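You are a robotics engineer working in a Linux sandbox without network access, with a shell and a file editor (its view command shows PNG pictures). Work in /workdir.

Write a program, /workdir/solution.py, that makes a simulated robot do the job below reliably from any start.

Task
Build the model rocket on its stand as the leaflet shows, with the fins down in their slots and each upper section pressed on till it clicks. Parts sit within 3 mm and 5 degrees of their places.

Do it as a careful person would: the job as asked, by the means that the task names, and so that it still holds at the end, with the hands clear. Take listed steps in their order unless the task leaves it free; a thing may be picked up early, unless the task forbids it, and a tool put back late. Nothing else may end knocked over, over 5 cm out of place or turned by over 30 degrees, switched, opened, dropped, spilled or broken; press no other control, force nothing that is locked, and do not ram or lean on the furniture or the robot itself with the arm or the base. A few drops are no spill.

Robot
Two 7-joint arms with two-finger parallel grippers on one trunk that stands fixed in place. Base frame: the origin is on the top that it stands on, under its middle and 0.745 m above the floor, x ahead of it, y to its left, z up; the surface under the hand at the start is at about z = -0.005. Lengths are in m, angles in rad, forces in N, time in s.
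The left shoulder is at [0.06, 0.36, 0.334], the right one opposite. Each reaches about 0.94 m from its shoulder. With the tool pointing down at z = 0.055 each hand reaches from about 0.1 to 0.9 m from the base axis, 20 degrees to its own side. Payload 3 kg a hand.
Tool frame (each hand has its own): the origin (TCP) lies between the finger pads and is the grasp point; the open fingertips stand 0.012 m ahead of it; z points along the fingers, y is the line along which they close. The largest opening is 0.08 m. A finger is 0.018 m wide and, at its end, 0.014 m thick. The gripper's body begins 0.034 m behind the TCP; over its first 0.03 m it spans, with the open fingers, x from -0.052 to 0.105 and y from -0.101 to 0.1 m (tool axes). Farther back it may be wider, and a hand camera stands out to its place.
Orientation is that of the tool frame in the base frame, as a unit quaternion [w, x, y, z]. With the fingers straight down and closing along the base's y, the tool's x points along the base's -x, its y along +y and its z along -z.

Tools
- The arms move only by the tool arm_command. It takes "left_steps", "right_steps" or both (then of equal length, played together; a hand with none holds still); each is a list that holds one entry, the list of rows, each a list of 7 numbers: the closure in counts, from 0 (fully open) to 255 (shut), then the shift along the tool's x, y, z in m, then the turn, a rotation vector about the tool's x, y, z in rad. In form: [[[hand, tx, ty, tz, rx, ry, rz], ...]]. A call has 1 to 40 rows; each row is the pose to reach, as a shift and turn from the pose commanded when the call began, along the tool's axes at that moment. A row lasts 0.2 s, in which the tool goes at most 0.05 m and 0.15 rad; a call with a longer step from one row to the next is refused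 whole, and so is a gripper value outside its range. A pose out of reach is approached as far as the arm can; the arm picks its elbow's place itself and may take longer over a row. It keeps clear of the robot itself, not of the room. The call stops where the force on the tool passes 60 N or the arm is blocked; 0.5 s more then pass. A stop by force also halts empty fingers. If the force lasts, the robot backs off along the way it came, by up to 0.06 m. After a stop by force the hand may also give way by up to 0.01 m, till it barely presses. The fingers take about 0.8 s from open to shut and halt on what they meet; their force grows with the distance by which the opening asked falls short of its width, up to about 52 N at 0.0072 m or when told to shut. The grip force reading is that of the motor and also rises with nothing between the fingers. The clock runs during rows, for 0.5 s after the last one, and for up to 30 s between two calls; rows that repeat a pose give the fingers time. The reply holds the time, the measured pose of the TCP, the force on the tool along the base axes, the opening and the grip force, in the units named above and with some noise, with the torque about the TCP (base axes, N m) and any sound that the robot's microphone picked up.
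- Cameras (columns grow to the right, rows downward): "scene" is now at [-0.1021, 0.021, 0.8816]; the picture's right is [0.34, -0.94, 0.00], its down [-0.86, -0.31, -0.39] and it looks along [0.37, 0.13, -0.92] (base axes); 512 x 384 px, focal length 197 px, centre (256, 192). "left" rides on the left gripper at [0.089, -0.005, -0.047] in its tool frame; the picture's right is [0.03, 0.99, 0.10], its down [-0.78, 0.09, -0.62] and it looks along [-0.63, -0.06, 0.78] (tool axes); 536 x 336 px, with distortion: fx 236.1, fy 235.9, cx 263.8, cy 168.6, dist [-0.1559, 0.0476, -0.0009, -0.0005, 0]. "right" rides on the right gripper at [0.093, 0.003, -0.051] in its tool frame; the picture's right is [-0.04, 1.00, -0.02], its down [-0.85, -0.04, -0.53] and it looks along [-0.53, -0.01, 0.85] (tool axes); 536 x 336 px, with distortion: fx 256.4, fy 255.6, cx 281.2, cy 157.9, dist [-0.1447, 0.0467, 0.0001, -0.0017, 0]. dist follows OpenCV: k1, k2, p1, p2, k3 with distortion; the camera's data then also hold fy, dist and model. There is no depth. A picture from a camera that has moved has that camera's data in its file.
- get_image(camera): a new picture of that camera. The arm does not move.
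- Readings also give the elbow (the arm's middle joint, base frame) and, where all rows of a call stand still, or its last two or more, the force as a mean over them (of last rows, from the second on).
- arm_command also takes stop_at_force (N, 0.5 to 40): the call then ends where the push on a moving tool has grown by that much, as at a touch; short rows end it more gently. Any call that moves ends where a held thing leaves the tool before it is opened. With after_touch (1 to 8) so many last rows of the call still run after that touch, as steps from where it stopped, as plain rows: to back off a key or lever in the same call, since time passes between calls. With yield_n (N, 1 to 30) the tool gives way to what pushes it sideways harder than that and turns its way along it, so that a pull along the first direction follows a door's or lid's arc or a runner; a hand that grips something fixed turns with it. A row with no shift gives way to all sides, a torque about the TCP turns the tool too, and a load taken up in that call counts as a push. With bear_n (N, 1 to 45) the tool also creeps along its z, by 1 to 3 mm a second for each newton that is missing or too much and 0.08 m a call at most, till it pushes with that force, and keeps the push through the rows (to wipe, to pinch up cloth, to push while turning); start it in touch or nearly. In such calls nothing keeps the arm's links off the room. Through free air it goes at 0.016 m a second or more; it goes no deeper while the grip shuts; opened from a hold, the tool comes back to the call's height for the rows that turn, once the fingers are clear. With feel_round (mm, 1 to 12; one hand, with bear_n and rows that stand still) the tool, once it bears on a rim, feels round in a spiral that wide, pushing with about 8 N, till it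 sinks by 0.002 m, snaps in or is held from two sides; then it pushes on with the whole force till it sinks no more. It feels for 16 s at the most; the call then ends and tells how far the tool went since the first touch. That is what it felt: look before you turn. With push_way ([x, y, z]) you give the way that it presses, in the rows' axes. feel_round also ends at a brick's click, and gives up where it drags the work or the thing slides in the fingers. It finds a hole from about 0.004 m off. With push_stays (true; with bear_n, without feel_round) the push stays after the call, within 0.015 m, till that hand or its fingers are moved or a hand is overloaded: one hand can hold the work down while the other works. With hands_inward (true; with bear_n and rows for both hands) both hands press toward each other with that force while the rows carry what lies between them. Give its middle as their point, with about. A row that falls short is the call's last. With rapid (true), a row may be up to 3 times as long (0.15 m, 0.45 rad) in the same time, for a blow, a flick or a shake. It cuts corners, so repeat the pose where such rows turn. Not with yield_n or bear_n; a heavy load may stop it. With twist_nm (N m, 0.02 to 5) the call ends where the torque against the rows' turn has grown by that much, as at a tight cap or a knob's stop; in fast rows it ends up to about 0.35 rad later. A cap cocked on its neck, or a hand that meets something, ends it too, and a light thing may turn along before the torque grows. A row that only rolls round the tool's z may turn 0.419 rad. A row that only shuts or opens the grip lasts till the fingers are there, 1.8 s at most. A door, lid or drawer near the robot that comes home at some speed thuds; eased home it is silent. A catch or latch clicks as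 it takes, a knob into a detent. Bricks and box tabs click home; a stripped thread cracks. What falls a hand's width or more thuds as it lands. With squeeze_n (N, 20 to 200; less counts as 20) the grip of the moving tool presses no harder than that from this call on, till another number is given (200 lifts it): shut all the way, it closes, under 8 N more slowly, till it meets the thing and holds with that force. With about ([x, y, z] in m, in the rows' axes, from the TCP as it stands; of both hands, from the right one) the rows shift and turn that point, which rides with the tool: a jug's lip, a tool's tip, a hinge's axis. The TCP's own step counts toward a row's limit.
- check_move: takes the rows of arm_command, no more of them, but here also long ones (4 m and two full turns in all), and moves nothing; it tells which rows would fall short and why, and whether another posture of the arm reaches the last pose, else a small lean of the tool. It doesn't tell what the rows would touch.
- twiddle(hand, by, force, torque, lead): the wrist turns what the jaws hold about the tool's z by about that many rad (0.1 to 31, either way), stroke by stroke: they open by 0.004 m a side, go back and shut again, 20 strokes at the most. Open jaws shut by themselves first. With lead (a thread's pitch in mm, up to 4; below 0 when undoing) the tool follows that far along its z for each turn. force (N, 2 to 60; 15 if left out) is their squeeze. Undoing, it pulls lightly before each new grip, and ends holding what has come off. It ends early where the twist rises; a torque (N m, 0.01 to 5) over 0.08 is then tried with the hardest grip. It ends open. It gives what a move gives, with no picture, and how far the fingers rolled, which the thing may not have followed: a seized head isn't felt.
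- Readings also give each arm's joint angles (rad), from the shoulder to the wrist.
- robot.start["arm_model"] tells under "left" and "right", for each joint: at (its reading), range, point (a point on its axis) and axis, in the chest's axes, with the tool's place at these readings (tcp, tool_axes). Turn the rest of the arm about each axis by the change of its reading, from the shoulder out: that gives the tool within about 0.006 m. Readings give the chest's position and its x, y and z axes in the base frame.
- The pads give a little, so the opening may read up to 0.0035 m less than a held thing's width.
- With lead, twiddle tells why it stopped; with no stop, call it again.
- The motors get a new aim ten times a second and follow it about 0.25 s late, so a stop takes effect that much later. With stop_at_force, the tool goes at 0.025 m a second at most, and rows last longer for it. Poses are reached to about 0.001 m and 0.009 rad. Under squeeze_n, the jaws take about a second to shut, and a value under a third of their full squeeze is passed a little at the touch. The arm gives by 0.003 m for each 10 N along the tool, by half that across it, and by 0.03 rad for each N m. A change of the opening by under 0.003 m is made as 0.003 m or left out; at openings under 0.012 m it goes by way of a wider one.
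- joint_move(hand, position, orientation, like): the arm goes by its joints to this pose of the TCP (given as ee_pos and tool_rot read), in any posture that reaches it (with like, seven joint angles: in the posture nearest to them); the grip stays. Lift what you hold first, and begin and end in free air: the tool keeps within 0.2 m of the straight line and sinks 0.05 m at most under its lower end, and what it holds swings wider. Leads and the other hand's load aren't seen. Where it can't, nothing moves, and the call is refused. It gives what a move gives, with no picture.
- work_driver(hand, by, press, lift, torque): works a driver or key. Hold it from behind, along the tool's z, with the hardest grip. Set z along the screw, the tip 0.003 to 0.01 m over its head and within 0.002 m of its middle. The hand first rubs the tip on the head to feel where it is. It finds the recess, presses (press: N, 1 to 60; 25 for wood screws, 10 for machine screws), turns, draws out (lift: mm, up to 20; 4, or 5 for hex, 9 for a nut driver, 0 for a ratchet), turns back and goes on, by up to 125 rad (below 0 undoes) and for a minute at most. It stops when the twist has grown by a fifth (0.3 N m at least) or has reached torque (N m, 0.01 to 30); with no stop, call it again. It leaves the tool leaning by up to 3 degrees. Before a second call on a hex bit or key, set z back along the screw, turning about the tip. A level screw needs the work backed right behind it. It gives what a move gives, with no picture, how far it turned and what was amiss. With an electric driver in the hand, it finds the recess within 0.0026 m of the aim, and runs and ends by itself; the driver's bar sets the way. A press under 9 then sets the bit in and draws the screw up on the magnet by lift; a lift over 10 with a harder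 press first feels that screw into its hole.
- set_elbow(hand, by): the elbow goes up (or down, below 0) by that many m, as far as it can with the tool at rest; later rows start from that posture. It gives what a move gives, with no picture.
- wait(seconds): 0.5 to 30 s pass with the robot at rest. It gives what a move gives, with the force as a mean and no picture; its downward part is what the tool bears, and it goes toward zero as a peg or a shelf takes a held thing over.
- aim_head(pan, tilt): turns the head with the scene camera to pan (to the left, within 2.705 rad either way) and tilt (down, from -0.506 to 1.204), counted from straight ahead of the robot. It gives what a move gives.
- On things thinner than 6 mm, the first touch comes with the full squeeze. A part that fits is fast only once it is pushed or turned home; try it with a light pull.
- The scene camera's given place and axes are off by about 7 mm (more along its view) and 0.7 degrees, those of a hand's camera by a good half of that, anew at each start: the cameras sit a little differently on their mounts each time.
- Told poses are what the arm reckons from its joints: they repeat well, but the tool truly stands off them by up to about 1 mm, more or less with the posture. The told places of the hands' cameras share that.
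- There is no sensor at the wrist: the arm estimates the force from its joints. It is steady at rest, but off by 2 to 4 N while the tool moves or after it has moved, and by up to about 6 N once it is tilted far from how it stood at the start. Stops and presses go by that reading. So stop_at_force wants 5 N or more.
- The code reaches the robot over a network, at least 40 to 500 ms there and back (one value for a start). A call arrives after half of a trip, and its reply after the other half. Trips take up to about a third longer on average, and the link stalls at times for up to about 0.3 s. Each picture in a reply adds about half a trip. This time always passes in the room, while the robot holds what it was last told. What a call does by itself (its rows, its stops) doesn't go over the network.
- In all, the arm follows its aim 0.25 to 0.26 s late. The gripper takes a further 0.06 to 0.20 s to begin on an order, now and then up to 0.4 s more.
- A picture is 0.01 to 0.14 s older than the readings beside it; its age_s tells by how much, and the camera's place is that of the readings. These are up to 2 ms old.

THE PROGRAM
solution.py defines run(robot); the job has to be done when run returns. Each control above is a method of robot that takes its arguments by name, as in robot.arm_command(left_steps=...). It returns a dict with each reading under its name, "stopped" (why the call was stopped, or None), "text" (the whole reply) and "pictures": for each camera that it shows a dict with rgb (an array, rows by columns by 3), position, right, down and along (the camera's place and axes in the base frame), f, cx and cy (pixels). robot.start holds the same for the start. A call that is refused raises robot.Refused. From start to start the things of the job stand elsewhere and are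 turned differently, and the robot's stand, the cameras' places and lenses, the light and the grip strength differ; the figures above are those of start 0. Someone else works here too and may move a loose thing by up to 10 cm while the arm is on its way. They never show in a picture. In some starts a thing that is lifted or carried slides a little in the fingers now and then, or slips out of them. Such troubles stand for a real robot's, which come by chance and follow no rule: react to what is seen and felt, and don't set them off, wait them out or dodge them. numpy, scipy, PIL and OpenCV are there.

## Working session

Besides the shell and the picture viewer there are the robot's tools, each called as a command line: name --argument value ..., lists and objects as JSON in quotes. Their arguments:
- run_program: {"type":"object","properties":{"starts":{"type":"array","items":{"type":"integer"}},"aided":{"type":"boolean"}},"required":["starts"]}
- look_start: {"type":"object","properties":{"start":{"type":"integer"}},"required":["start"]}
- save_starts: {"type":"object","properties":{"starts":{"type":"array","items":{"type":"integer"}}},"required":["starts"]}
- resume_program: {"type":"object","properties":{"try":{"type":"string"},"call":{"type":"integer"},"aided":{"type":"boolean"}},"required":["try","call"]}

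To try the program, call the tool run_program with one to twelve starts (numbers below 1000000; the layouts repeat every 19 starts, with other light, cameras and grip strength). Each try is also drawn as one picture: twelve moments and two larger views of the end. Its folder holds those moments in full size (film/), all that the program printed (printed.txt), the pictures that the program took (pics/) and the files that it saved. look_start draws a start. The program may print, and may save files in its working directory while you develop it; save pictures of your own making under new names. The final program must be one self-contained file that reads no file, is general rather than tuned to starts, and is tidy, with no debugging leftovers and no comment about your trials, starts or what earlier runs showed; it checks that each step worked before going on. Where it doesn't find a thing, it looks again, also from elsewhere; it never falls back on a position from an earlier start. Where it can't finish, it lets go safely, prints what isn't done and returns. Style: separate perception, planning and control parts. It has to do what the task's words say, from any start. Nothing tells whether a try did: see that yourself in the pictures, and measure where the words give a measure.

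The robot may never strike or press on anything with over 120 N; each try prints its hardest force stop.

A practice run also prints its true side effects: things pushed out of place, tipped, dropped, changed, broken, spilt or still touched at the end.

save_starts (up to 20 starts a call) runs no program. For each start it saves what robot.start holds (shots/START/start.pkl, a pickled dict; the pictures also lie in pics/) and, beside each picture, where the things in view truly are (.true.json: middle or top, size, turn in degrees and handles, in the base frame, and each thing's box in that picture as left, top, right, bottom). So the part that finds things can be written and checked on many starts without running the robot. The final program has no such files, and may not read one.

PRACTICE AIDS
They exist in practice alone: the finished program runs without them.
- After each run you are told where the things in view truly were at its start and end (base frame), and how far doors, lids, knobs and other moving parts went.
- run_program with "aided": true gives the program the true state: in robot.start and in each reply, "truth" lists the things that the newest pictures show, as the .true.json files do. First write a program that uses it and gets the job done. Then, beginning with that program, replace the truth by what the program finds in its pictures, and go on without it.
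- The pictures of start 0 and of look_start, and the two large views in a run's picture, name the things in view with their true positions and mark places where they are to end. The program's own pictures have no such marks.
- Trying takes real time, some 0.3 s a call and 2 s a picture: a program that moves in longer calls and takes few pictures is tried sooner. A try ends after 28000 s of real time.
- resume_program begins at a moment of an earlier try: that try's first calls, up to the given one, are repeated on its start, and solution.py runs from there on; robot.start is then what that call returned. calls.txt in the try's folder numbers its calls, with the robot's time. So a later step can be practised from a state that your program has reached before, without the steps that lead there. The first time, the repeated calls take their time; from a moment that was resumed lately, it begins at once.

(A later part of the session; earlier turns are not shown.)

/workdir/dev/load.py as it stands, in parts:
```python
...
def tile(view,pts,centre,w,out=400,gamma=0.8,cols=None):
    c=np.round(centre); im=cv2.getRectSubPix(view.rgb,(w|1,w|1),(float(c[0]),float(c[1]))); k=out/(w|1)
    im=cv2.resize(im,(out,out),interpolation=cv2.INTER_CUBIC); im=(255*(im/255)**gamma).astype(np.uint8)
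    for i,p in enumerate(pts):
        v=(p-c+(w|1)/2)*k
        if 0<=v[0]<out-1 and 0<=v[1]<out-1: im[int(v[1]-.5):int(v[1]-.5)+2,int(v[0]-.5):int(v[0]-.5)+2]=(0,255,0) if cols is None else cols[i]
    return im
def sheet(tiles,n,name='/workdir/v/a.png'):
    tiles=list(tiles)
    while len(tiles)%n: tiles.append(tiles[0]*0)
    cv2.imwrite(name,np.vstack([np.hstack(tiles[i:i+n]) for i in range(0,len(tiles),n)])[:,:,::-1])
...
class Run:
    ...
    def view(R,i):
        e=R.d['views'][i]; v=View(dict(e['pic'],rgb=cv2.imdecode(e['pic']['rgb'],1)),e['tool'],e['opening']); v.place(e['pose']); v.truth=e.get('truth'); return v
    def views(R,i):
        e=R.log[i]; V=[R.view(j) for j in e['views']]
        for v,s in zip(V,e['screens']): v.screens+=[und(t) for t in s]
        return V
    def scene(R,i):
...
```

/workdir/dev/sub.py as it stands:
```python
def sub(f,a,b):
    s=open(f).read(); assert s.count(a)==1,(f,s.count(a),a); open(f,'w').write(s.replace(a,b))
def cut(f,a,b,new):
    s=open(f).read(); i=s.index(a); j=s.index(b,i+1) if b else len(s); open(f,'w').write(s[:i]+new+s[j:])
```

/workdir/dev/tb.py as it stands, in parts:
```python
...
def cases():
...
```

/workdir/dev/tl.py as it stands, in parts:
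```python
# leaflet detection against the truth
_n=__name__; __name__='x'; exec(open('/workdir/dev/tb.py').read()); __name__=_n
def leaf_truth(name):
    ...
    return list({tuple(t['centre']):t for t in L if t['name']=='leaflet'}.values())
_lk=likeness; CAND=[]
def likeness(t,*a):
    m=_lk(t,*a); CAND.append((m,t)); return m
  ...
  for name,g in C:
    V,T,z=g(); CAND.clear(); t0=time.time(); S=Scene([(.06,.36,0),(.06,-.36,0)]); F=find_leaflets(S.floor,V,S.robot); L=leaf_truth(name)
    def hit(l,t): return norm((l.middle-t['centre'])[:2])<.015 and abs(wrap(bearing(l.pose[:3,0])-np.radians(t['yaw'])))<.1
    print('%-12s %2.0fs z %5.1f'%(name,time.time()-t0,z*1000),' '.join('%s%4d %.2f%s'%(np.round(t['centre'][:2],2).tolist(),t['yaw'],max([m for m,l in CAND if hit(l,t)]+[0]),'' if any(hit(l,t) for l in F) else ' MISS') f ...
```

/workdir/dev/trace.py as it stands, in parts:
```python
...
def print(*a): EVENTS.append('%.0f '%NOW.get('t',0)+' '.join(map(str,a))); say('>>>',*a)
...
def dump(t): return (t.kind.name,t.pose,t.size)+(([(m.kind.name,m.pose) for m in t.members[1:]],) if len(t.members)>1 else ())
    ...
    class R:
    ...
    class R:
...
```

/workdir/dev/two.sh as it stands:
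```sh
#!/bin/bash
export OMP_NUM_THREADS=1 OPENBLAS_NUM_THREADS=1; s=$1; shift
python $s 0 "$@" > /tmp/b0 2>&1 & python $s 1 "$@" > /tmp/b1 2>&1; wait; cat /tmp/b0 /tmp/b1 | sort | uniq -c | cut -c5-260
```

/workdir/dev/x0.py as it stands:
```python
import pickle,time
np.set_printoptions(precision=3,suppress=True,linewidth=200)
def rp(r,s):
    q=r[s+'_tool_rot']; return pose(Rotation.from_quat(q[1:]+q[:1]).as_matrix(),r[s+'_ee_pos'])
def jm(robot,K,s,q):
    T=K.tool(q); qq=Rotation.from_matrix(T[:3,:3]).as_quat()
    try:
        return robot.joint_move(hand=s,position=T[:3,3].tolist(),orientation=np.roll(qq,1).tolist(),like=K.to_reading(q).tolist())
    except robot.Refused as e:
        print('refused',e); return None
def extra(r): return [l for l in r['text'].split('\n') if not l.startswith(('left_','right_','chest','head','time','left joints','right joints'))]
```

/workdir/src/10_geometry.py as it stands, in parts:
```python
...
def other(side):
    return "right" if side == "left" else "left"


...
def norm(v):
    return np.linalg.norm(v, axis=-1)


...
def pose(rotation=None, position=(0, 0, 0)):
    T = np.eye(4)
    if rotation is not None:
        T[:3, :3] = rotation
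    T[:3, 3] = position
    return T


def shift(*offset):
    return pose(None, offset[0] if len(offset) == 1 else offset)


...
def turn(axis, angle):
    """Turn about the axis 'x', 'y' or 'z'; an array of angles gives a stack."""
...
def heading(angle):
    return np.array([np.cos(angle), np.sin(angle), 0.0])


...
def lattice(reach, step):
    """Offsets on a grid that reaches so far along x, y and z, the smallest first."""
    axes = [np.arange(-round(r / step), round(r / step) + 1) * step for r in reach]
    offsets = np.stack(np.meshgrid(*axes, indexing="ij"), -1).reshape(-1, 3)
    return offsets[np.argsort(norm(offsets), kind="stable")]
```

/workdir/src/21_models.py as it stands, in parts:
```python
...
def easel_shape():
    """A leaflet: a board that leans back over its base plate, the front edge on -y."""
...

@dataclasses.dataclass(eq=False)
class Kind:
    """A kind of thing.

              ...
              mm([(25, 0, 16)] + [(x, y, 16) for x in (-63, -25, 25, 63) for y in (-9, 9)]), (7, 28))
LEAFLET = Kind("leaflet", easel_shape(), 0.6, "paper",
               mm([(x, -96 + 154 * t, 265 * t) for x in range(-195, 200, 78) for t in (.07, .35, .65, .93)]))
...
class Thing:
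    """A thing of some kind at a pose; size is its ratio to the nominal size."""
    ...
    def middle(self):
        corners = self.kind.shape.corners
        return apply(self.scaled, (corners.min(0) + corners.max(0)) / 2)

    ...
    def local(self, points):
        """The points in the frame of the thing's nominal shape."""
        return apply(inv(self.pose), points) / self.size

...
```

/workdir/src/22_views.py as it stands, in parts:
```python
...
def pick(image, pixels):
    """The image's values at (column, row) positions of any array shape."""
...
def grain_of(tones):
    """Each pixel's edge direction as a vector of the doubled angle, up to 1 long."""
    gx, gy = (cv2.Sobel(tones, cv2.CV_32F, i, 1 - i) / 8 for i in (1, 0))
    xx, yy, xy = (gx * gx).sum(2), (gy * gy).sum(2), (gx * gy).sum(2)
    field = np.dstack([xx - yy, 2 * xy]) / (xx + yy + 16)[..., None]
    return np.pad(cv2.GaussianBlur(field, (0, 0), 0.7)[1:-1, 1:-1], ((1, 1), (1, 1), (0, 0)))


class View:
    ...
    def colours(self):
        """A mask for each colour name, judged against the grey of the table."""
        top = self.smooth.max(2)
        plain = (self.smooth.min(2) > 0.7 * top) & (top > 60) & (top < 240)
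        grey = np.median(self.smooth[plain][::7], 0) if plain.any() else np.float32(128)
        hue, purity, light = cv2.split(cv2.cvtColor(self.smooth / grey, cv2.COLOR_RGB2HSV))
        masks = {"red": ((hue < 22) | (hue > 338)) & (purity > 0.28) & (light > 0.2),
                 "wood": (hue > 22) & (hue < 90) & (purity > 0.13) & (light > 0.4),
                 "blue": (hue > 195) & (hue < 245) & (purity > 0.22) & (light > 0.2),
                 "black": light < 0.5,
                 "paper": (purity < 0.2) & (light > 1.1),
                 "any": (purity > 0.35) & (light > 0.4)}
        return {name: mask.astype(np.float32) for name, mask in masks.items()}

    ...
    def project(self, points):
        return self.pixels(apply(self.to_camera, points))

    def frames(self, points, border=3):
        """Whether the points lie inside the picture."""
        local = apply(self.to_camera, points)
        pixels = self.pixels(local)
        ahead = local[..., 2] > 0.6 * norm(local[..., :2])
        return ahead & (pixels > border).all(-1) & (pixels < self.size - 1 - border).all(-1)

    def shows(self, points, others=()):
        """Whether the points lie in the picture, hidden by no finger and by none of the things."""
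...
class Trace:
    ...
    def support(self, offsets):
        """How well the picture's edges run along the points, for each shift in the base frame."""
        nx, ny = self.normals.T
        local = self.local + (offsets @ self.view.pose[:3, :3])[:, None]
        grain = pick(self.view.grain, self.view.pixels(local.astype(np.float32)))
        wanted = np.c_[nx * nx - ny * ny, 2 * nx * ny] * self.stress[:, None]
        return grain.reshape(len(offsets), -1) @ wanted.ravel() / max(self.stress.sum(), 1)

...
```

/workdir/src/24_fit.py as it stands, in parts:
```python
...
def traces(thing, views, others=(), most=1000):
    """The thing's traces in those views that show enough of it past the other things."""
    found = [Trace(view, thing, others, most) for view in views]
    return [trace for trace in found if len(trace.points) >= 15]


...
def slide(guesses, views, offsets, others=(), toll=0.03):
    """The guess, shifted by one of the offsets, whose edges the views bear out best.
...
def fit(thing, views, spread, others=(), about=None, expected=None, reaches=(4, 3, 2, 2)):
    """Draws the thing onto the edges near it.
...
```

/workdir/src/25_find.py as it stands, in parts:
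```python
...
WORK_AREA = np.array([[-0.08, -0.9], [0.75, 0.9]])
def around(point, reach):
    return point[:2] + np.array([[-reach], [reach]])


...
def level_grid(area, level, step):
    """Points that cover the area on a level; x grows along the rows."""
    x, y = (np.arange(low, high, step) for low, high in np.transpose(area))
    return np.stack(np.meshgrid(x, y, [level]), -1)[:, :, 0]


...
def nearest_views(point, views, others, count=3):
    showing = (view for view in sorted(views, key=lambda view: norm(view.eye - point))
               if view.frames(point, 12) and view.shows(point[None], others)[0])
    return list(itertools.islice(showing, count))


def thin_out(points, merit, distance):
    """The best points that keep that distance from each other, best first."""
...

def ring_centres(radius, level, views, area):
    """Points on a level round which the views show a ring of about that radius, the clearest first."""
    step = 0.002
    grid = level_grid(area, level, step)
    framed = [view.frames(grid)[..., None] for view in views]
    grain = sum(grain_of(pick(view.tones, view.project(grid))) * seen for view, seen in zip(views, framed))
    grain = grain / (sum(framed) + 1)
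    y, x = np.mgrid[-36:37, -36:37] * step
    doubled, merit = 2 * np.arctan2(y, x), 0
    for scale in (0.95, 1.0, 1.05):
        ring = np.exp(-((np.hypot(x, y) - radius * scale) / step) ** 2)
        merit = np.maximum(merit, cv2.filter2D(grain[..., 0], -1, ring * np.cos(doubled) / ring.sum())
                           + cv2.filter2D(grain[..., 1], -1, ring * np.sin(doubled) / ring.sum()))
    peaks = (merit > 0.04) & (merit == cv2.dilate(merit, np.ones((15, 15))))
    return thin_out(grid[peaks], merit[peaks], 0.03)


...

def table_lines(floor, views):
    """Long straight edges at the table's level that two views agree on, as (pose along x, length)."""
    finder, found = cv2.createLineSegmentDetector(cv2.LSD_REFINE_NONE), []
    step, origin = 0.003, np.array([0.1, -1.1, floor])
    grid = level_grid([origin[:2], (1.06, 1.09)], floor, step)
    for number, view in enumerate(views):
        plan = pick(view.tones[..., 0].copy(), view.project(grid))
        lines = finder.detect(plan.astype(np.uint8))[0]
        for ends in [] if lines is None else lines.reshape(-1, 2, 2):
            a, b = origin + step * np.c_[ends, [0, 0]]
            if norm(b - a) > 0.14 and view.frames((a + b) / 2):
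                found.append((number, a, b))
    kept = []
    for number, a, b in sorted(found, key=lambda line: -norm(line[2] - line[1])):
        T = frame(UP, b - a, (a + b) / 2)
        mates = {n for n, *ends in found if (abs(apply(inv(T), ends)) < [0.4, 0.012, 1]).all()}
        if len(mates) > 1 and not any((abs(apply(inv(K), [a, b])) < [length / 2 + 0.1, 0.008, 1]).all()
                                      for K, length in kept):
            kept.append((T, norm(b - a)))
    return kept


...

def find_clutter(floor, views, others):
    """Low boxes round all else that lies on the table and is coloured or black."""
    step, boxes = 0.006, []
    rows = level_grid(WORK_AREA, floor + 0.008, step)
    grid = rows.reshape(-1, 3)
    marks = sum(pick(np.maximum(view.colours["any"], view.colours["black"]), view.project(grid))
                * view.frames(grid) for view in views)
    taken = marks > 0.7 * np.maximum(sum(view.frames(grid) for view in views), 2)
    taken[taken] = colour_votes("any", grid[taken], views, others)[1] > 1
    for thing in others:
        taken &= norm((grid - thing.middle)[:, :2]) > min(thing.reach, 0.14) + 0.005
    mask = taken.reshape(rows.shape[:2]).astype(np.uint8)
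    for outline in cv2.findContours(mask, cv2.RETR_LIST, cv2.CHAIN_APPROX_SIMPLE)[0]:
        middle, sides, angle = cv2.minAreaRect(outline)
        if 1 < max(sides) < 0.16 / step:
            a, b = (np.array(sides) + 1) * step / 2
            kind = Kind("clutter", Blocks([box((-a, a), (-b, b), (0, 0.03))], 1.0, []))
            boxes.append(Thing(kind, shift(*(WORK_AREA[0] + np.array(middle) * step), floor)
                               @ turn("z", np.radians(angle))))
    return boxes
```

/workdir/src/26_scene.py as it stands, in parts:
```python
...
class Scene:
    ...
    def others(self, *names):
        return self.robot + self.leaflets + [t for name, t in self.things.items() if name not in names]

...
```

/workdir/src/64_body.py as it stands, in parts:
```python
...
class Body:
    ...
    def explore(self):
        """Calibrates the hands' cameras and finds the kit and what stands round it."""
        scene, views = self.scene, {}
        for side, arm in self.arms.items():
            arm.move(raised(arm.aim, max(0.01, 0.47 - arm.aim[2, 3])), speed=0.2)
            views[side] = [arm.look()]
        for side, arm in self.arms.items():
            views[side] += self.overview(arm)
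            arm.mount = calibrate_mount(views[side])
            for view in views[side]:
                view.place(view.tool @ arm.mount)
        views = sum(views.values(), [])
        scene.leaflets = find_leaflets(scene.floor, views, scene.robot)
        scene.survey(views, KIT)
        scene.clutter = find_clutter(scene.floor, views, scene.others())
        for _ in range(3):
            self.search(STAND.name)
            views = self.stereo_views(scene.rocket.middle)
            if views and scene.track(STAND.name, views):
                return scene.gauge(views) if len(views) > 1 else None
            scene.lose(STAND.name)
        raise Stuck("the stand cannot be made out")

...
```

```bash
cd /workdir && python - <<'E'
exec(open('dev/sub.py').read())
f='src/25_find.py'
cut(f,'def ring_centres(','    y, x = np.mgrid','''def plan_grain(grid, views):
    """The edge directions that the views show, on average, on a level grid."""
    framed = [view.frames(grid)[..., None] for view in views]
    grain = sum(grain_of(pick(view.tones, view.project(grid))) * seen for view, seen in zip(views, framed))
    return (grain / (sum(framed) + 1)).astype(np.float32)


def ring_centres(radius, level, views, area):
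    """Points on a level round which the views show a ring of about that radius, the clearest first."""
    step = 0.002
    grid = level_grid(area, level, step)
    grain = plan_grain(grid, views)
''')
cut(f,'def table_lines(','def find_clutter(','''def easel_guesses(floor, views):
    """Leaflets whose top, front and back edges lie on lines that the views show, the likeliest first."""
    step, sizes, found = 0.004, np.arange(0.9, 1.11, 0.02), []
    area = WORK_AREA + [[0.2, -0.2], [0.3, 0.2]]
    low, *tops = (plan_grain(level_grid(area, floor + 0.265 * size, step), views) for size in (0, *sizes))
    square = level_grid(around(np.zeros(2), 1), 0, step)[..., :2].astype(np.float32)
    for yaw in np.radians(np.arange(0, 180, 1.2)):
        points = cv2.transform(square, (shift(*area.mean(0), 0) @ turn("z", yaw))[:2, [0, 1, 3]])
        pixels, across = ((points - area[0]) / step).astype(np.float32), -heading(2 * yaw)[None, :2]
        lines = [cv2.blur(cv2.remap(cv2.transform(grain, across), pixels, None, cv2.INTER_LINEAR), (97, 1)).clip(0, 0.4)
                 for grain in (low, *tops)]
        for (size, top), side in itertools.product(zip(sizes, lines[1:]), (1, -1)):
            merit = sum(np.roll(line, round(-side * y * size / step), 0)
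                        for line, y in ((1.5 * top, 0.057), (lines[0], -0.096), (lines[0], 0.096)))
            for row in np.flatnonzero(merit.max(1) > 0.4):
                column = merit[row].argmax()
                found.append((*points[row, column], yaw + np.pi * (side < 0), size, merit[row, column]))
    found, scale = np.reshape(found, (-1, 5)), np.array([1, 1, 0.3, 0.7])
    return [Thing(LEAFLET, shift(x, y, floor) @ turn("z", yaw), size)
            for x, y, yaw, size in thin_out(found[:, :4] * scale, found[:, 4], 0.06)[:60] / scale]


def find_leaflets(floor, views):
    """The leaflets on their easels."""
    found, kept = [], []
    for guess in easel_guesses(floor, views):
        near = nearest_views(guess.middle, views, (), 5) or views
        guess = slide([guess], near, lattice([0.09, 0, 0], 0.003) @ guess.pose[:3, :3].T)
        leaflet = fit(guess, near, [0.01, 0.01, 0.002, 0, 0, 0.03, 0.03], reaches=(6, 4, 3))
        found.append((likeness(leaflet, near), leaflet))
    for merit, leaflet in sorted(found, key=lambda pair: -pair[0]):
        if merit > 0.63 and all(norm(leaflet.middle - known.middle) > 0.25 for known in kept):
            kept.append(leaflet)
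    return kept


''')
sub('src/64_body.py','find_leaflets(scene.floor, views, scene.robot)','find_leaflets(scene.floor, views)')
cut('src/21_models.py','LEAFLET = Kind(','\n\n@dataclasses','LEAFLET = Kind("leaflet", easel_shape(), 0.6)\n')
sub('src/22_views.py','''                 "paper": (purity < 0.2) & (light > 1.1),
''','')
for d in ('dev/tl.py','dev/tb.py'): sub(d,'find_leaflets(S.floor,V,S.robot)','find_leaflets(S.floor,V)')
sub('dev/tl.py',"'%s%4d %.2f%s'%(np.round(t['centre'][:2],2).tolist(),t['yaw'],","'%s%4d #%d %.2f%s'%(np.round(t['centre'][:2],2).tolist(),t['yaw'],min([i for i,(m,l) in enumerate(CAND) if hit(l,t)]+[99]),")
sub('dev/tl.py',"'false %.2f'%max([m for m,l in CAND if all(norm((l.middle-t['centre'])[:2])>.2 for t in L) and l.middle[0]>.2]+[0])","len(CAND),'false %.2f'%max([m for m,l in CAND if all(norm(l.middle-t.middle)>.25 for t in F)]+[0]),'extra',[(l.middle[:2].round(2).tolist(),round(float(m),2)) for m,l in CAND if l in F and not any(hit(l,t) for t in L)]")
E
sed -n 62,80p src/21_models.py; grep -n paper src/*.py; time dev/two.sh dev/tl.py
```

```text
@dataclasses.dataclass(eq=False)
class Kind:
    """A kind of thing.

    clarity is the share of its edges that show from afar. It has its colour at the spots; those
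    of a turned shape turn to face the camera. girth bounds the radius of the coloured patch round
    the first spot. rests are the poses in which it can lie on a table, the usual one first."""

    name: str
    shape: object
    clarity: float = 1.0
    colour: str = None
    spots: np.ndarray = None
    girth: tuple = None
    rests: tuple = (np.eye(4),)


def on_axis(*heights):
    return mm([(0, 0, z) for z in heights])
  1 007_start0   28s z  -4.9 [0.57, 0.41]  85 #0 1.33 [0.56, -0.01] -94 #10 1.39 [0.48, -0.48] -95 #4 1.36 60 false 0.36 extra [([0.45, -0.91], 0.86)]
  1 007_start1   24s z  -8.5 [0.55, -0.06] -99 #6 1.48 [0.45, -0.49]  77 #0 1.37 [0.65, 0.38]-101 #12 1.43 60 false 0.44 extra [([0.74, 0.8], 0.74)]
  1 007_start6   20s z  -3.5 [0.32, 0.38] 121 #3 1.29 [0.54, -0.0] -59 #5 1.24 60 false 0.43 extra [([0.77, -0.4], 0.92)]
  1 009_start10  18s z  -5.2 [0.63, -0.45] -92 #4 1.15 [0.5, -0.04] -85 #3 1.12 [0.44, 0.42]  95 #0 1.28 60 false 0.58 extra []
  1 009_start11  20s z  -7.3 [0.55, -0.21] -88 #7 1.41 [0.56, 0.24] 103 #0 1.42 [0.56, -0.64] -88 #5 1.27 60 false 0.63 extra []
  1 009_start13  25s z  -2.7 [0.56, -0.09] -85 #9 1.43 [0.54, 0.34]  95 #0 1.33 [0.62, -0.53] -85 #12 1.25 60 false 0.53 extra []
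  1 009_start14  19s z  -3.1 [0.55, 0.0] -73 #3 1.32 [0.5, 0.44] 136 #0 1.32 60 false 0.42 extra [([0.69, -0.42], 1.1)]
  1 009_start16  21s z  -9.5 [0.63, -0.04] -79 #8 1.46 [0.48, 0.36]  96 #0 1.38 60 false 0.62 extra [([0.7, -0.5], 1.47)]
  1 009_start17  22s z  -2.0 [0.42, -0.66]-103 #5 1.36 [0.5, -0.24]-106 #10 1.34 [0.6, 0.19]  72 #0 1.39 60 false 0.33 extra []
  1 009_start2   17s z  -1.8 [0.6, 0.26]  49 #0 1.42 [0.62, -0.17] -93 #5 1.25 [0.61, -0.61]-109 #7 0.87 60 false 0.33 extra [([0.37, 0.6], 0.64)]
  1 009_start3   18s z  -9.9 [0.56, -0.17]-117 #7 1.28 [0.43, -0.59]-114 #4 1.18 60 false 0.48 extra [([0.64, 0.26], 1.34)]
  1 009_start5   21s z  -9.9 [0.61, -0.1] -77 #9 1.48 [0.49, 0.32] 109 #0 1.35 60 false 0.58 extra [([0.67, -0.53], 1.42), ([0.76, -0.97], 0.63)]
  1 009_start8   20s z  -0.2 [0.6, -0.04] -80 #7 1.13 [0.51, 0.39] 151 #0 1.15 60 false 0.40 extra [([0.67, -0.37], 0.82)]
  1 018_start1   21s z  -9.0 [0.55, -0.06] -99 #7 1.48 [0.65, 0.38]-101 #11 1.43 [0.45, -0.49]  77 #0 1.38 [0.74, 0.8]  80 #5 0.74 60 false 0.43 extra []
  1 018_start11  21s z  -8.0 [0.56, -0.64] -88 #5 1.26 [0.55, -0.21] -88 #7 1.42 [0.56, 0.24] 103 #0 1.42 60 false 0.32 extra [([0.56, -1.08], 0.91)]
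  1 018_start13  27s z  -3.0 [0.62, -0.53] -85 #12 1.25 [0.56, -0.09] -85 #8 1.33 [0.54, 0.34]  95 #0 1.33 60 false 0.53 extra []
  1 018_start6   22s z  -4.0 [0.54, -0.0] -59 #6 1.35 [0.77, -0.39] -64 #7 1.18 [0.32, 0.38] 121 #3 1.29 60 false 0.43 extra []
  1 019_start21  27s z  -2.0 [0.62, -0.17] -93 #9 1.41 [0.61, -0.61]-109 #13 1.30 [0.6, 0.26]  49 #0 1.49 60 false 0.48 extra []
  1 019_start22  19s z  -9.0 [0.43, -0.59]-114 #4 1.16 [0.56, -0.17]-117 #7 1.15 [0.64, 0.26]  68 #0 1.30 60 false 0.59 extra [([0.59, 0.6], 0.7)]
  1 019_start23  22s z  -7.0 [0.67, -0.47] -82 #6 0.94 [0.61, -0.03] -82 #10 1.24 [0.54, 0.41]  99 #0 1.16 60 false 0.46 extra []
  1 019_start24  22s z -10.0 [0.67, -0.54] -78 #6 1.31 [0.61, -0.1] -77 #12 1.23 [0.49, 0.32] 109 #0 1.30 60 false 0.57 extra [([0.35, 0.62], 0.65)]
  1 020_start24  21s z -10.0 [0.67, -0.54] -78 #6 1.37 [0.61, -0.1] -77 #11 1.42 [0.49, 0.32] 109 #0 1.38 60 false 0.58 extra [([0.32, 0.62], 0.67)]
  1 020_start25  22s z  -4.0 [0.54, -0.0] -59 #4 1.27 [0.77, -0.39] -64 #14 1.20 [0.32, 0.38] 121 #1 1.19 60 false 0.40 extra [([0.9, -0.61], 0.67)]
  1 020_start26  19s z  -6.0 [0.6, -0.04] -96 #7 1.39 [0.57, -0.48] -82 #3 1.38 [0.55, 0.41] 101 #0 1.37 60 false 0.40 extra []
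  1 020_start27  27s z  -1.0 [0.68, -0.48] -80 #19 0.82 MISS [0.6, -0.04] -80 #8 1.15 [0.51, 0.39] 151 #0 1.26 60 false 0.56 extra [([0.66, -0.36], 0.93)]
  1 021_start28  20s z  -8.0 [0.61, 0.02] -67 #5 1.42 [0.66, -0.42] -74 #6 1.42 [0.47, 0.42]  67 #0 1.47 60 false 0.61 extra []
  1 021_start29  21s z  -5.0 [0.63, -0.45] -92 #1 1.10 [0.5, -0.04] -85 #2 0.90 [0.44, 0.42]  95 #0 1.15 60 false 0.58 extra []
  1 021_start31  17s z  -6.0 [0.53, -0.15]-112 #1 1.27 [0.64, 0.28] 121 #0 1.13 [0.48, -0.6] -99 #4 1.23 60 false 0.57 extra []
  1 021_start33  17s z  -4.0 [0.69, -0.42] -89 #7 1.29 [0.55, 0.0] -73 #2 1.29 [0.5, 0.44] 136 #0 1.33 60 false 0.52 extra []
real	5m18.938s
user	10m14.999s
sys	0m3.686s
```

```bash
cd /workdir && cat > /tmp/a.py <<'E'
__name__='x'; exec(open('/workdir/dev/tl.py').read())
os.makedirs('/tmp/lg',exist_ok=True)
for name,g in list(cases())[int(sys.argv[1])::2]:
    V,T,z=g(); G=easel_guesses(-.005,V); pickle.dump([(t.pose,t.size) for t in G],open('/tmp/lg/'+name,'wb'))
E
time dev/two.sh /tmp/a.py; python - <<'E'
exec(open('dev/sub.py').read())
f='src/25_find.py'
cut(f,'def find_leaflets(','def find_clutter(','''def easel_merit(leaflet, views, others):
    """How clearly a leaflet shows; its top, its foot and each of its ends all have to."""
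    found, supports = traces(leaflet, views, others), []
    for piece in range(4):
        for trace in found:
            x, _, z = trace.points.T
            trace.stress = 1.0 * (np.select([x < -0.209, x > 0.209, z > 0.1], [0, 1, 2], 3) == piece)
        counts = [trace.stress.sum() for trace in found]
        supports.append(np.average([trace.support(np.zeros((1, 3)))[0] for trace in found] + [0.3], 0, counts + [10]))
    return 1 / np.mean(1 / np.maximum(supports, 0.01)) / LEAFLET.clarity


def find_leaflets(floor, views):
    """The leaflets on their easels. They are all of one size and do not stand in each other."""
    def fitted(guess):
        guess = Thing(LEAFLET, guess.pose, (kept or [guess])[0].size)
        near = nearest_views(guess.middle, views, (), 5) or views
        guess = slide([guess], near, lattice([0.06, 0.004, 0], 0.002) @ guess.pose[:3, :3].T, kept)
        leaflet = fit(guess, near, [0.01, 0.01, 0.002, 0, 0, 0.03, 0.005 if kept else 0.03], kept, reaches=(6, 4, 3))
        return easel_merit(leaflet, near, kept), leaflet

    guesses, kept = easel_guesses(floor, views), []
    while guesses:
        found = sorted(map(fitted, guesses if kept else guesses[:12]), key=lambda pair: -pair[0])
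        merit, best = found[0]
        if merit < 0.55:
            break
        kept.append(best)
        guesses = [guess for guess in guesses if abs(guess.size - best.size) < 0.045
                   and (abs(best.local(guess.middle)[:2]) > [0.34, 0.2]).any()]
    return kept


''')
s=open('dev/tl.py').read()
s=s.replace("""_lk=likeness; CAND=[]
def likeness(t,*a):""","""_lk=easel_merit; CAND=[]; _eg=easel_guesses
def easel_guesses(*a):
    return [Thing(LEAFLET,*g) for g in pickle.load(open('/tmp/lg/'+name,'rb'))] if os.path.exists('/tmp/lg/'+name) else _eg(*a)
def easel_merit(t,*a):""")
open('dev/tl.py','w').write(s)
E
time dev/two.sh dev/tl.py | sed 's/z *[-0-9.]* //; s/#[0-9]* //g'
```

```text
  1 007_start0    2s [0.57, 0.41]  85 1.32 [0.56, -0.01] -94 1.31 [0.48, -0.48] -95 1.29 60 false 0.14 extra [([0.45, -0.91], 1.12)]
  1 007_start1    1s [0.55, -0.06] -99 1.39 [0.45, -0.49]  77 1.27 [0.65, 0.38]-101 1.36 42 false 0.33 extra [([0.74, 0.8], 1.11)]
  1 007_start6    1s [0.32, 0.38] 121 1.14 [0.54, -0.0] -59 1.26 46 false 0.38 extra [([0.77, -0.39], 1.14)]
  1 009_start10   2s [0.63, -0.45] -92 1.21 [0.5, -0.04] -85 1.16 [0.44, 0.42]  95 1.21 46 false 0.00 extra [([0.74, -0.86], 1.04)]
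  1 009_start11   2s [0.55, -0.21] -88 1.34 [0.56, 0.24] 103 1.35 [0.56, -0.64] -88 1.15 57 false 0.55 extra []
  1 009_start13   2s [0.56, -0.09] -85 1.35 [0.54, 0.34]  95 1.30 [0.62, -0.53] -85 1.23 48 false 0.05 extra [([0.66, -0.97], 0.96)]
  1 009_start14   2s [0.55, 0.0] -73 1.22 [0.5, 0.44] 136 1.21 81 false 0.40 extra [([0.69, -0.42], 1.13), ([0.79, -0.85], 0.81)]
  1 009_start16   2s [0.63, -0.04] -79 1.37 [0.48, 0.36]  96 1.35 68 false 0.21 extra [([0.7, -0.5], 1.28), ([0.8, -0.92], 1.04)]
  1 009_start17   1s [0.42, -0.66]-103 1.25 [0.5, -0.24]-106 1.24 [0.6, 0.19]  72 1.28 46 false 0.50 extra []
  1 009_start2    1s [0.6, 0.26]  49 1.36 [0.62, -0.17] -93 1.18 [0.61, -0.61]-109 1.01 38 false 0.25 extra []
  1 009_start3    2s [0.56, -0.17]-117 1.22 [0.43, -0.59]-114 1.16 55 false 0.00 extra [([0.64, 0.26], 1.21), ([0.33, -0.96], 0.57)]
  1 009_start5    1s [0.61, -0.1] -77 1.32 [0.49, 0.32] 109 1.30 42 false 0.00 extra [([0.67, -0.53], 1.21), ([0.76, -0.97], 1.06)]
  1 009_start8    2s [0.6, -0.04] -80 0.85 [0.51, 0.39] 151 1.01 48 false 0.18 extra [([0.69, -0.48], 0.76)]
  1 018_start1    1s [0.55, -0.06] -99 1.39 [0.65, 0.38]-101 1.37 [0.45, -0.49]  77 1.29 [0.74, 0.8]  80 1.11 47 false 0.29 extra []
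  1 018_start11   2s [0.56, -0.64] -88 1.12 [0.55, -0.21] -88 1.35 [0.56, 0.24] 103 1.35 54 false 0.47 extra []
  1 018_start13   1s [0.62, -0.53] -85 1.16 [0.56, -0.09] -85 1.32 [0.54, 0.34]  95 1.06 39 false 0.20 extra [([0.66, -0.97], 0.93)]
  1 018_start6    1s [0.54, -0.0] -59 1.22 [0.77, -0.39] -64 1.12 [0.32, 0.38] 121 1.29 41 false 0.36 extra []
  1 019_start21   1s [0.62, -0.17] -93 1.34 [0.61, -0.61]-109 1.09 [0.6, 0.26]  49 1.42 44 false 0.27 extra []
  1 019_start22   1s [0.43, -0.59]-114 1.14 [0.56, -0.17]-117 1.13 [0.64, 0.26]  68 1.22 57 false 0.63 extra []
  1 019_start23   1s [0.67, -0.47] -82 1.07 [0.61, -0.03] -82 1.13 [0.54, 0.41]  99 1.25 30 false 0.00 extra []
  1 019_start24   1s [0.67, -0.54] -78 1.17 [0.61, -0.1] -77 1.16 [0.49, 0.32] 109 1.16 41 false 0.00 extra [([0.78, -0.96], 0.86)]
  1 020_start24   1s [0.67, -0.54] -78 1.25 [0.61, -0.1] -77 1.35 [0.49, 0.32] 109 1.19 33 false 0.00 extra [([0.77, -0.97], 1.04)]
  1 020_start25   1s [0.54, -0.0] -59 1.09 [0.77, -0.39] -64 1.06 [0.32, 0.38] 121 1.26 44 false 0.70 extra []
  1 020_start26   1s [0.6, -0.04] -96 1.30 [0.57, -0.48] -82 1.20 [0.55, 0.41] 101 1.26 38 false 0.66 extra []
  1 020_start27   2s [0.68, -0.48] -80 0.88 [0.6, -0.04] -80 0.70 [0.51, 0.39] 151 1.05 50 false 0.21 extra []
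  1 021_start28   1s [0.61, 0.02] -67 1.35 [0.66, -0.42] -74 1.24 MISS [0.47, 0.42]  67 1.35 41 false 1.24 extra []
  1 021_start29   1s [0.63, -0.45] -92 0.97 [0.5, -0.04] -85 0.95 [0.44, 0.42]  95 1.12 43 false 0.06 extra [([0.74, -0.85], 0.98)]
  1 021_start31   1s [0.53, -0.15]-112 1.19 [0.64, 0.28] 121 1.11 [0.48, -0.6] -99 1.09 39 false 0.24 extra [([0.4, -0.98], 0.62)]
  1 021_start33   2s [0.69, -0.42] -89 1.16 [0.55, 0.0] -73 1.21 [0.5, 0.44] 136 1.24 73 false 0.20 extra [([0.79, -0.84], 0.95)]
real	4m14.820s
user	8m12.348s
sys	0m3.152s

real	0m24.610s
user	0m43.139s
sys	0m0.410s
```

```bash
cd /workdir && python - <<'E'
exec(open('dev/sub.py').read())
f='src/25_find.py'
cut(f,'    guesses, kept = easel_guesses','def find_clutter(','''    def apart(leaflet, gap):
        return all((abs(known.local(leaflet.middle)[:2]) > [gap, 0.2]).any() for known in kept)

    guesses, kept = easel_guesses(floor, views), []
    while True:
        found = [fitted(guess) for guess in guesses if apart(guess, 0.25)]
        found = [(merit, leaflet) for merit, leaflet in found if merit > 0.53 and apart(leaflet, 0.34)]
        if not found:
            return kept
        kept.append(max(found, key=lambda pair: pair[0])[1])


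''')
sub(f,'lattice([0.06, 0.004, 0], 0.002)','lattice([0.12, 0.004, 0], 0.002)')
E
time dev/two.sh dev/tl.py | sed 's/z *[-0-9.]* //; s/#[0-9]* //g; s/\[[-0-9., ]*\] *-\?[0-9]\+ / /g'
```

```text
  1 007_start0    7s  1.34  1.31  1.29 175 false 0.74 extra [([0.45, -0.91], 1.12)]
  1 007_start1    5s  1.39  1.27  1.36 143 false 0.32 extra [([0.74, 0.8], 1.11)]
  1 007_start6    4s  1.19  1.26 139 false 0.71 extra [([0.77, -0.39], 1.14)]
  1 009_start10   5s  1.21  1.16  1.21 129 false 0.31 extra [([0.74, -0.86], 1.04)]
  1 009_start11   6s  1.34  1.36  1.19 163 false 0.32 extra [([0.56, -1.0], 0.55)]
  1 009_start13   6s  1.35  1.33  1.26 165 false 0.27 extra [([0.66, -0.97], 0.96)]
  1 009_start14   6s  1.22  1.23 177 false 0.30 extra [([0.69, -0.42], 1.13), ([0.79, -0.86], 0.84)]
  1 009_start16   5s  1.37  1.36 189 false 0.22 extra [([0.7, -0.5], 1.28), ([0.8, -0.92], 1.04)]
  1 009_start17   4s  1.25  1.24  1.28 137 false 0.50 extra []
  1 009_start2    4s  1.36  1.18  1.01 126 false 0.26 extra []
  1 009_start3    4s  1.22  1.16 132 false 0.17 extra [([0.64, 0.26], 1.25), ([0.33, -0.96], 0.57)]
  1 009_start5    4s  1.37  1.31 181 false 0.30 extra [([0.67, -0.53], 1.23), ([0.76, -0.97], 1.06)]
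  1 009_start8    6s  0.91  1.01 150 false 0.36 extra [([0.69, -0.48], 0.76)]
  1 018_start1    5s  1.39  1.37  1.29  1.15 148 false 0.29 extra []
  1 018_start11   6s  1.17  1.35  1.35 157 false 0.31 extra [([0.58, -0.98], 0.67)]
  1 018_start13   6s  1.22  1.32  1.33 159 false 0.33 extra [([0.66, -0.97], 0.97)]
  1 018_start6    4s  1.22  1.12  1.29 145 false 0.70 extra []
  1 019_start21   4s  1.34  1.09  1.42 142 false 0.54 extra []
  1 019_start22   5s  1.14  1.13  1.26 181 false 0.50 extra [([0.32, -1.01], 0.83)]
  1 019_start23   6s  1.07  1.19  1.25 134 false 0.55 extra []
  1 019_start24   4s  1.17  1.17  1.22 152 false 0.32 extra [([0.78, -0.97], 1.01)]
  1 020_start24   5s  1.23  1.35  1.26 166 false 0.32 extra [([0.77, -0.97], 1.04)]
  1 020_start25   4s  1.17  1.11  1.29 143 false 0.69 extra []
  1 020_start26   5s  1.30  1.20  1.26 145 false 0.00 extra [([0.59, -0.92], 1.08)]
  1 020_start27   5s  0.74  0.82  1.10 143 false 0.25 extra []
  1 021_start28   4s  1.35  1.26  1.36 127 false 0.43 extra []
  1 021_start29   5s  0.97  0.95  1.12 147 false 0.06 extra [([0.74, -0.85], 0.98)]
  1 021_start31   5s  1.19  1.11  1.13 167 false 0.37 extra [([0.39, -1.02], 0.86)]
  1 021_start33   5s  1.16  1.21  1.24 195 false 0.40 extra [([0.79, -0.84], 0.95), ([0.9, -0.33], 0.55)]
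real	1m16.733s
user	2m24.291s
sys	0m1.360s
```

```bash
cd /workdir && sed -i 's/if merit > 0.53 and apart/if merit > 0.57 and apart/' src/25_find.py && cat dev/ts.py | cut -c1-330 && sed -n '/^def trunk/,/^$/p' src/21_models.py && python dev/ts.py 021_start29:82 021_start29:84 021_start28:27 021_start28:8
```

```text
# replay a survey record and show what it adds
exec(open('/workdir/dev/load.py').read())
T=[]
for a in sys.argv[1:]:
    name,i=a.split(':'); R=Run(name); i=int(i); e=R.log[i]; S=R.scene(i); V=R.views(i); b=set(S.things); t=time.time(); S.survey(V,e["names"],*e["area"])
    print(a,'%.1fs'%(time.time()-t),'missing',[n for n in e['names'] if n not in S.things])
    for n in set(S.things)-b:
        th=S.things[n]; o=S.others(n); print(n,th.middle,th.pose[:3,2],'%.2f'%likeness(th,V,o),[t for t in V[-1].truth or [] if norm(t['centre']-th.middle)<.03])
        for v in V[:3]: T.append(tile(v,Trace(v,th,o).pixels,v.project(th.middle),120,480))
if T: sheet(T[:9],3)
def trunk(shoulders):
    """The robot's mast and the feet of its arms, as things that hide the table."""
    foot = Kind("robot", Blocks([box((-.16, .1), (-.097, .097), (-.01, 0)),
                                 box((-.13, .06), (-.06, .06), (0, .14)),
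                                 box((-.05, .05), (-.05, .05), (0, .39))], 1.0, []))
    mast = Kind("robot", Blocks([box((-.045, .045), (-.045, .045), (-.01, .05)),
                                 prism([(-.03, .1), (.02, .1), (-.14, .85), (-.19, .85)], 1, -.02, .02)], 1.0, []))
    return [Thing(mast, np.eye(4))] + [Thing(foot, shift(x, y, 0)) for x, y, _ in shoulders]

021_start29:82 49.2s missing ['body tube']
021_start29:84 48.5s missing ['body tube']
021_start28:27 28.2s missing []
fin 3 [ 0.293 -0.091  0.014] [-0.756 -0.511  0.409] 0.93 [{'name': 'nose cone', 'centre': [0.291, -0.09, 0.005], 'size': [0.03, 0.03, 0.062], 'yaw': 36.0, 'tilt': 94, 'foot_top_z': [-0.013, 0.023]}]
021_start28:8 62.7s missing ['fin can']
```

View /workdir/v/a.png

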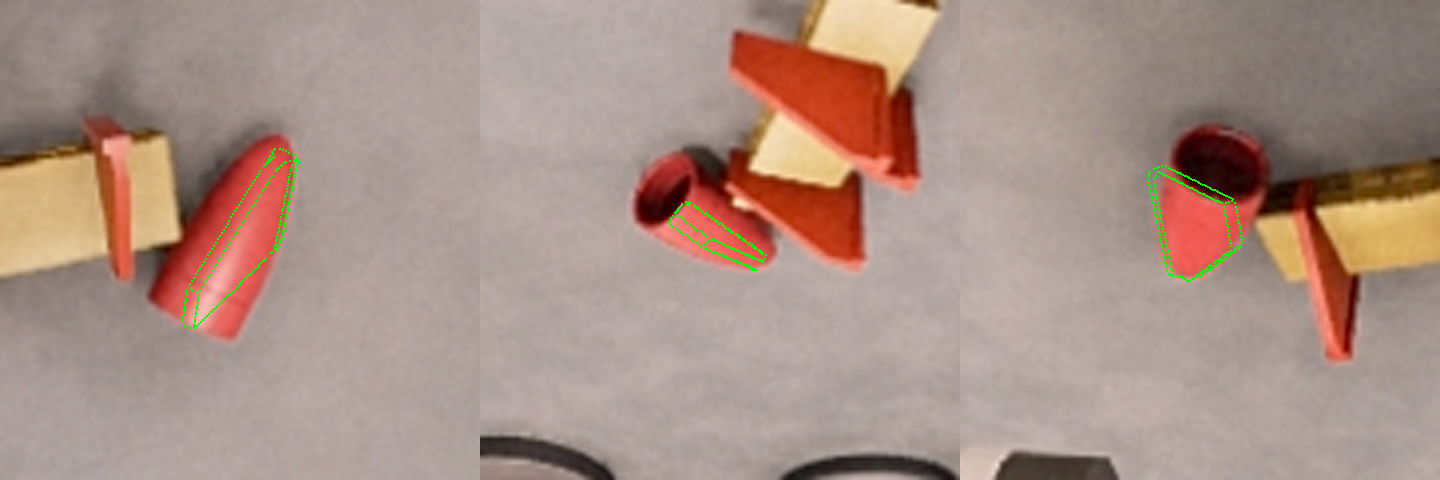

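```bash
cd /workdir && cat > dev/tw.py <<'E'
# show the views of a survey record round the true place of a thing: RUN:i:name
exec(open('/workdir/dev/load.py').read())
T=[]
for a in sys.argv[1:]:
    name,i,what=a.split(':'); R=Run(name); i=int(i); e=R.log[i]; S=R.scene(i); V=R.views(i)
    L=[[t for t in v.truth if t['name']==what] for v in V]; print(a,[[(t['centre'],t['yaw'],t['tilt']) for t in l] for l in L],e['area']); c=np.array(sum(L,[])[0]['centre'])
    print([v.shows(c[None],S.others())[0] for v in V],[v.eye.round(2) for v in V])
    for v in V[:3]: T.append(tile(v,v.project(c[None]),v.project(c),160,400))
sheet(T,3)
E
python dev/tw.py '021_start29:82:body tube' '021_start29:84:body tube' '021_start28:8:fin can'
```

```text
021_start29:82:body tube [[([0.058, -0.075, 0.015], 2.0, 90)], [([0.058, -0.075, 0.015], 2.0, 90)], [([0.058, -0.075, 0.015], 2.0, 90)]] (array([[-0.131, -0.249],
       [ 0.269,  0.151]]),)
[np.True_, np.True_, np.True_] [array([ 0.31, -0.05,  0.24]), array([ 0.12, -0.14,  0.33]), array([0.16, 0.11, 0.29])]
021_start29:84:body tube [[([0.058, -0.075, 0.015], 2.0, 90)], [([0.058, -0.075, 0.015], 2.0, 90)], [([0.058, -0.075, 0.015], 2.0, 90)]] (array([[-0.143, -0.275],
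       [ 0.257,  0.125]]),)
[np.True_, np.True_, np.True_] [array([0.27, 0.05, 0.24]), array([0.06, 0.17, 0.24]), array([-0.15, -0.2 ,  0.24])]
021_start28:8:fin can [[([0.355, 0.087, 0.012], 38.0, 90)], [([0.355, 0.087, 0.012], 38.0, 90)], [([0.355, 0.087, 0.012], 38.0, 90)]] (array([[ 0.049, -0.147],
       [ 0.449,  0.253]]),)
[np.True_, np.True_, np.True_] [array([ 0.2 , -0.04,  0.33]), array([0.49, 0.05, 0.24]), array([ 0.37, -0.16,  0.24])]
```

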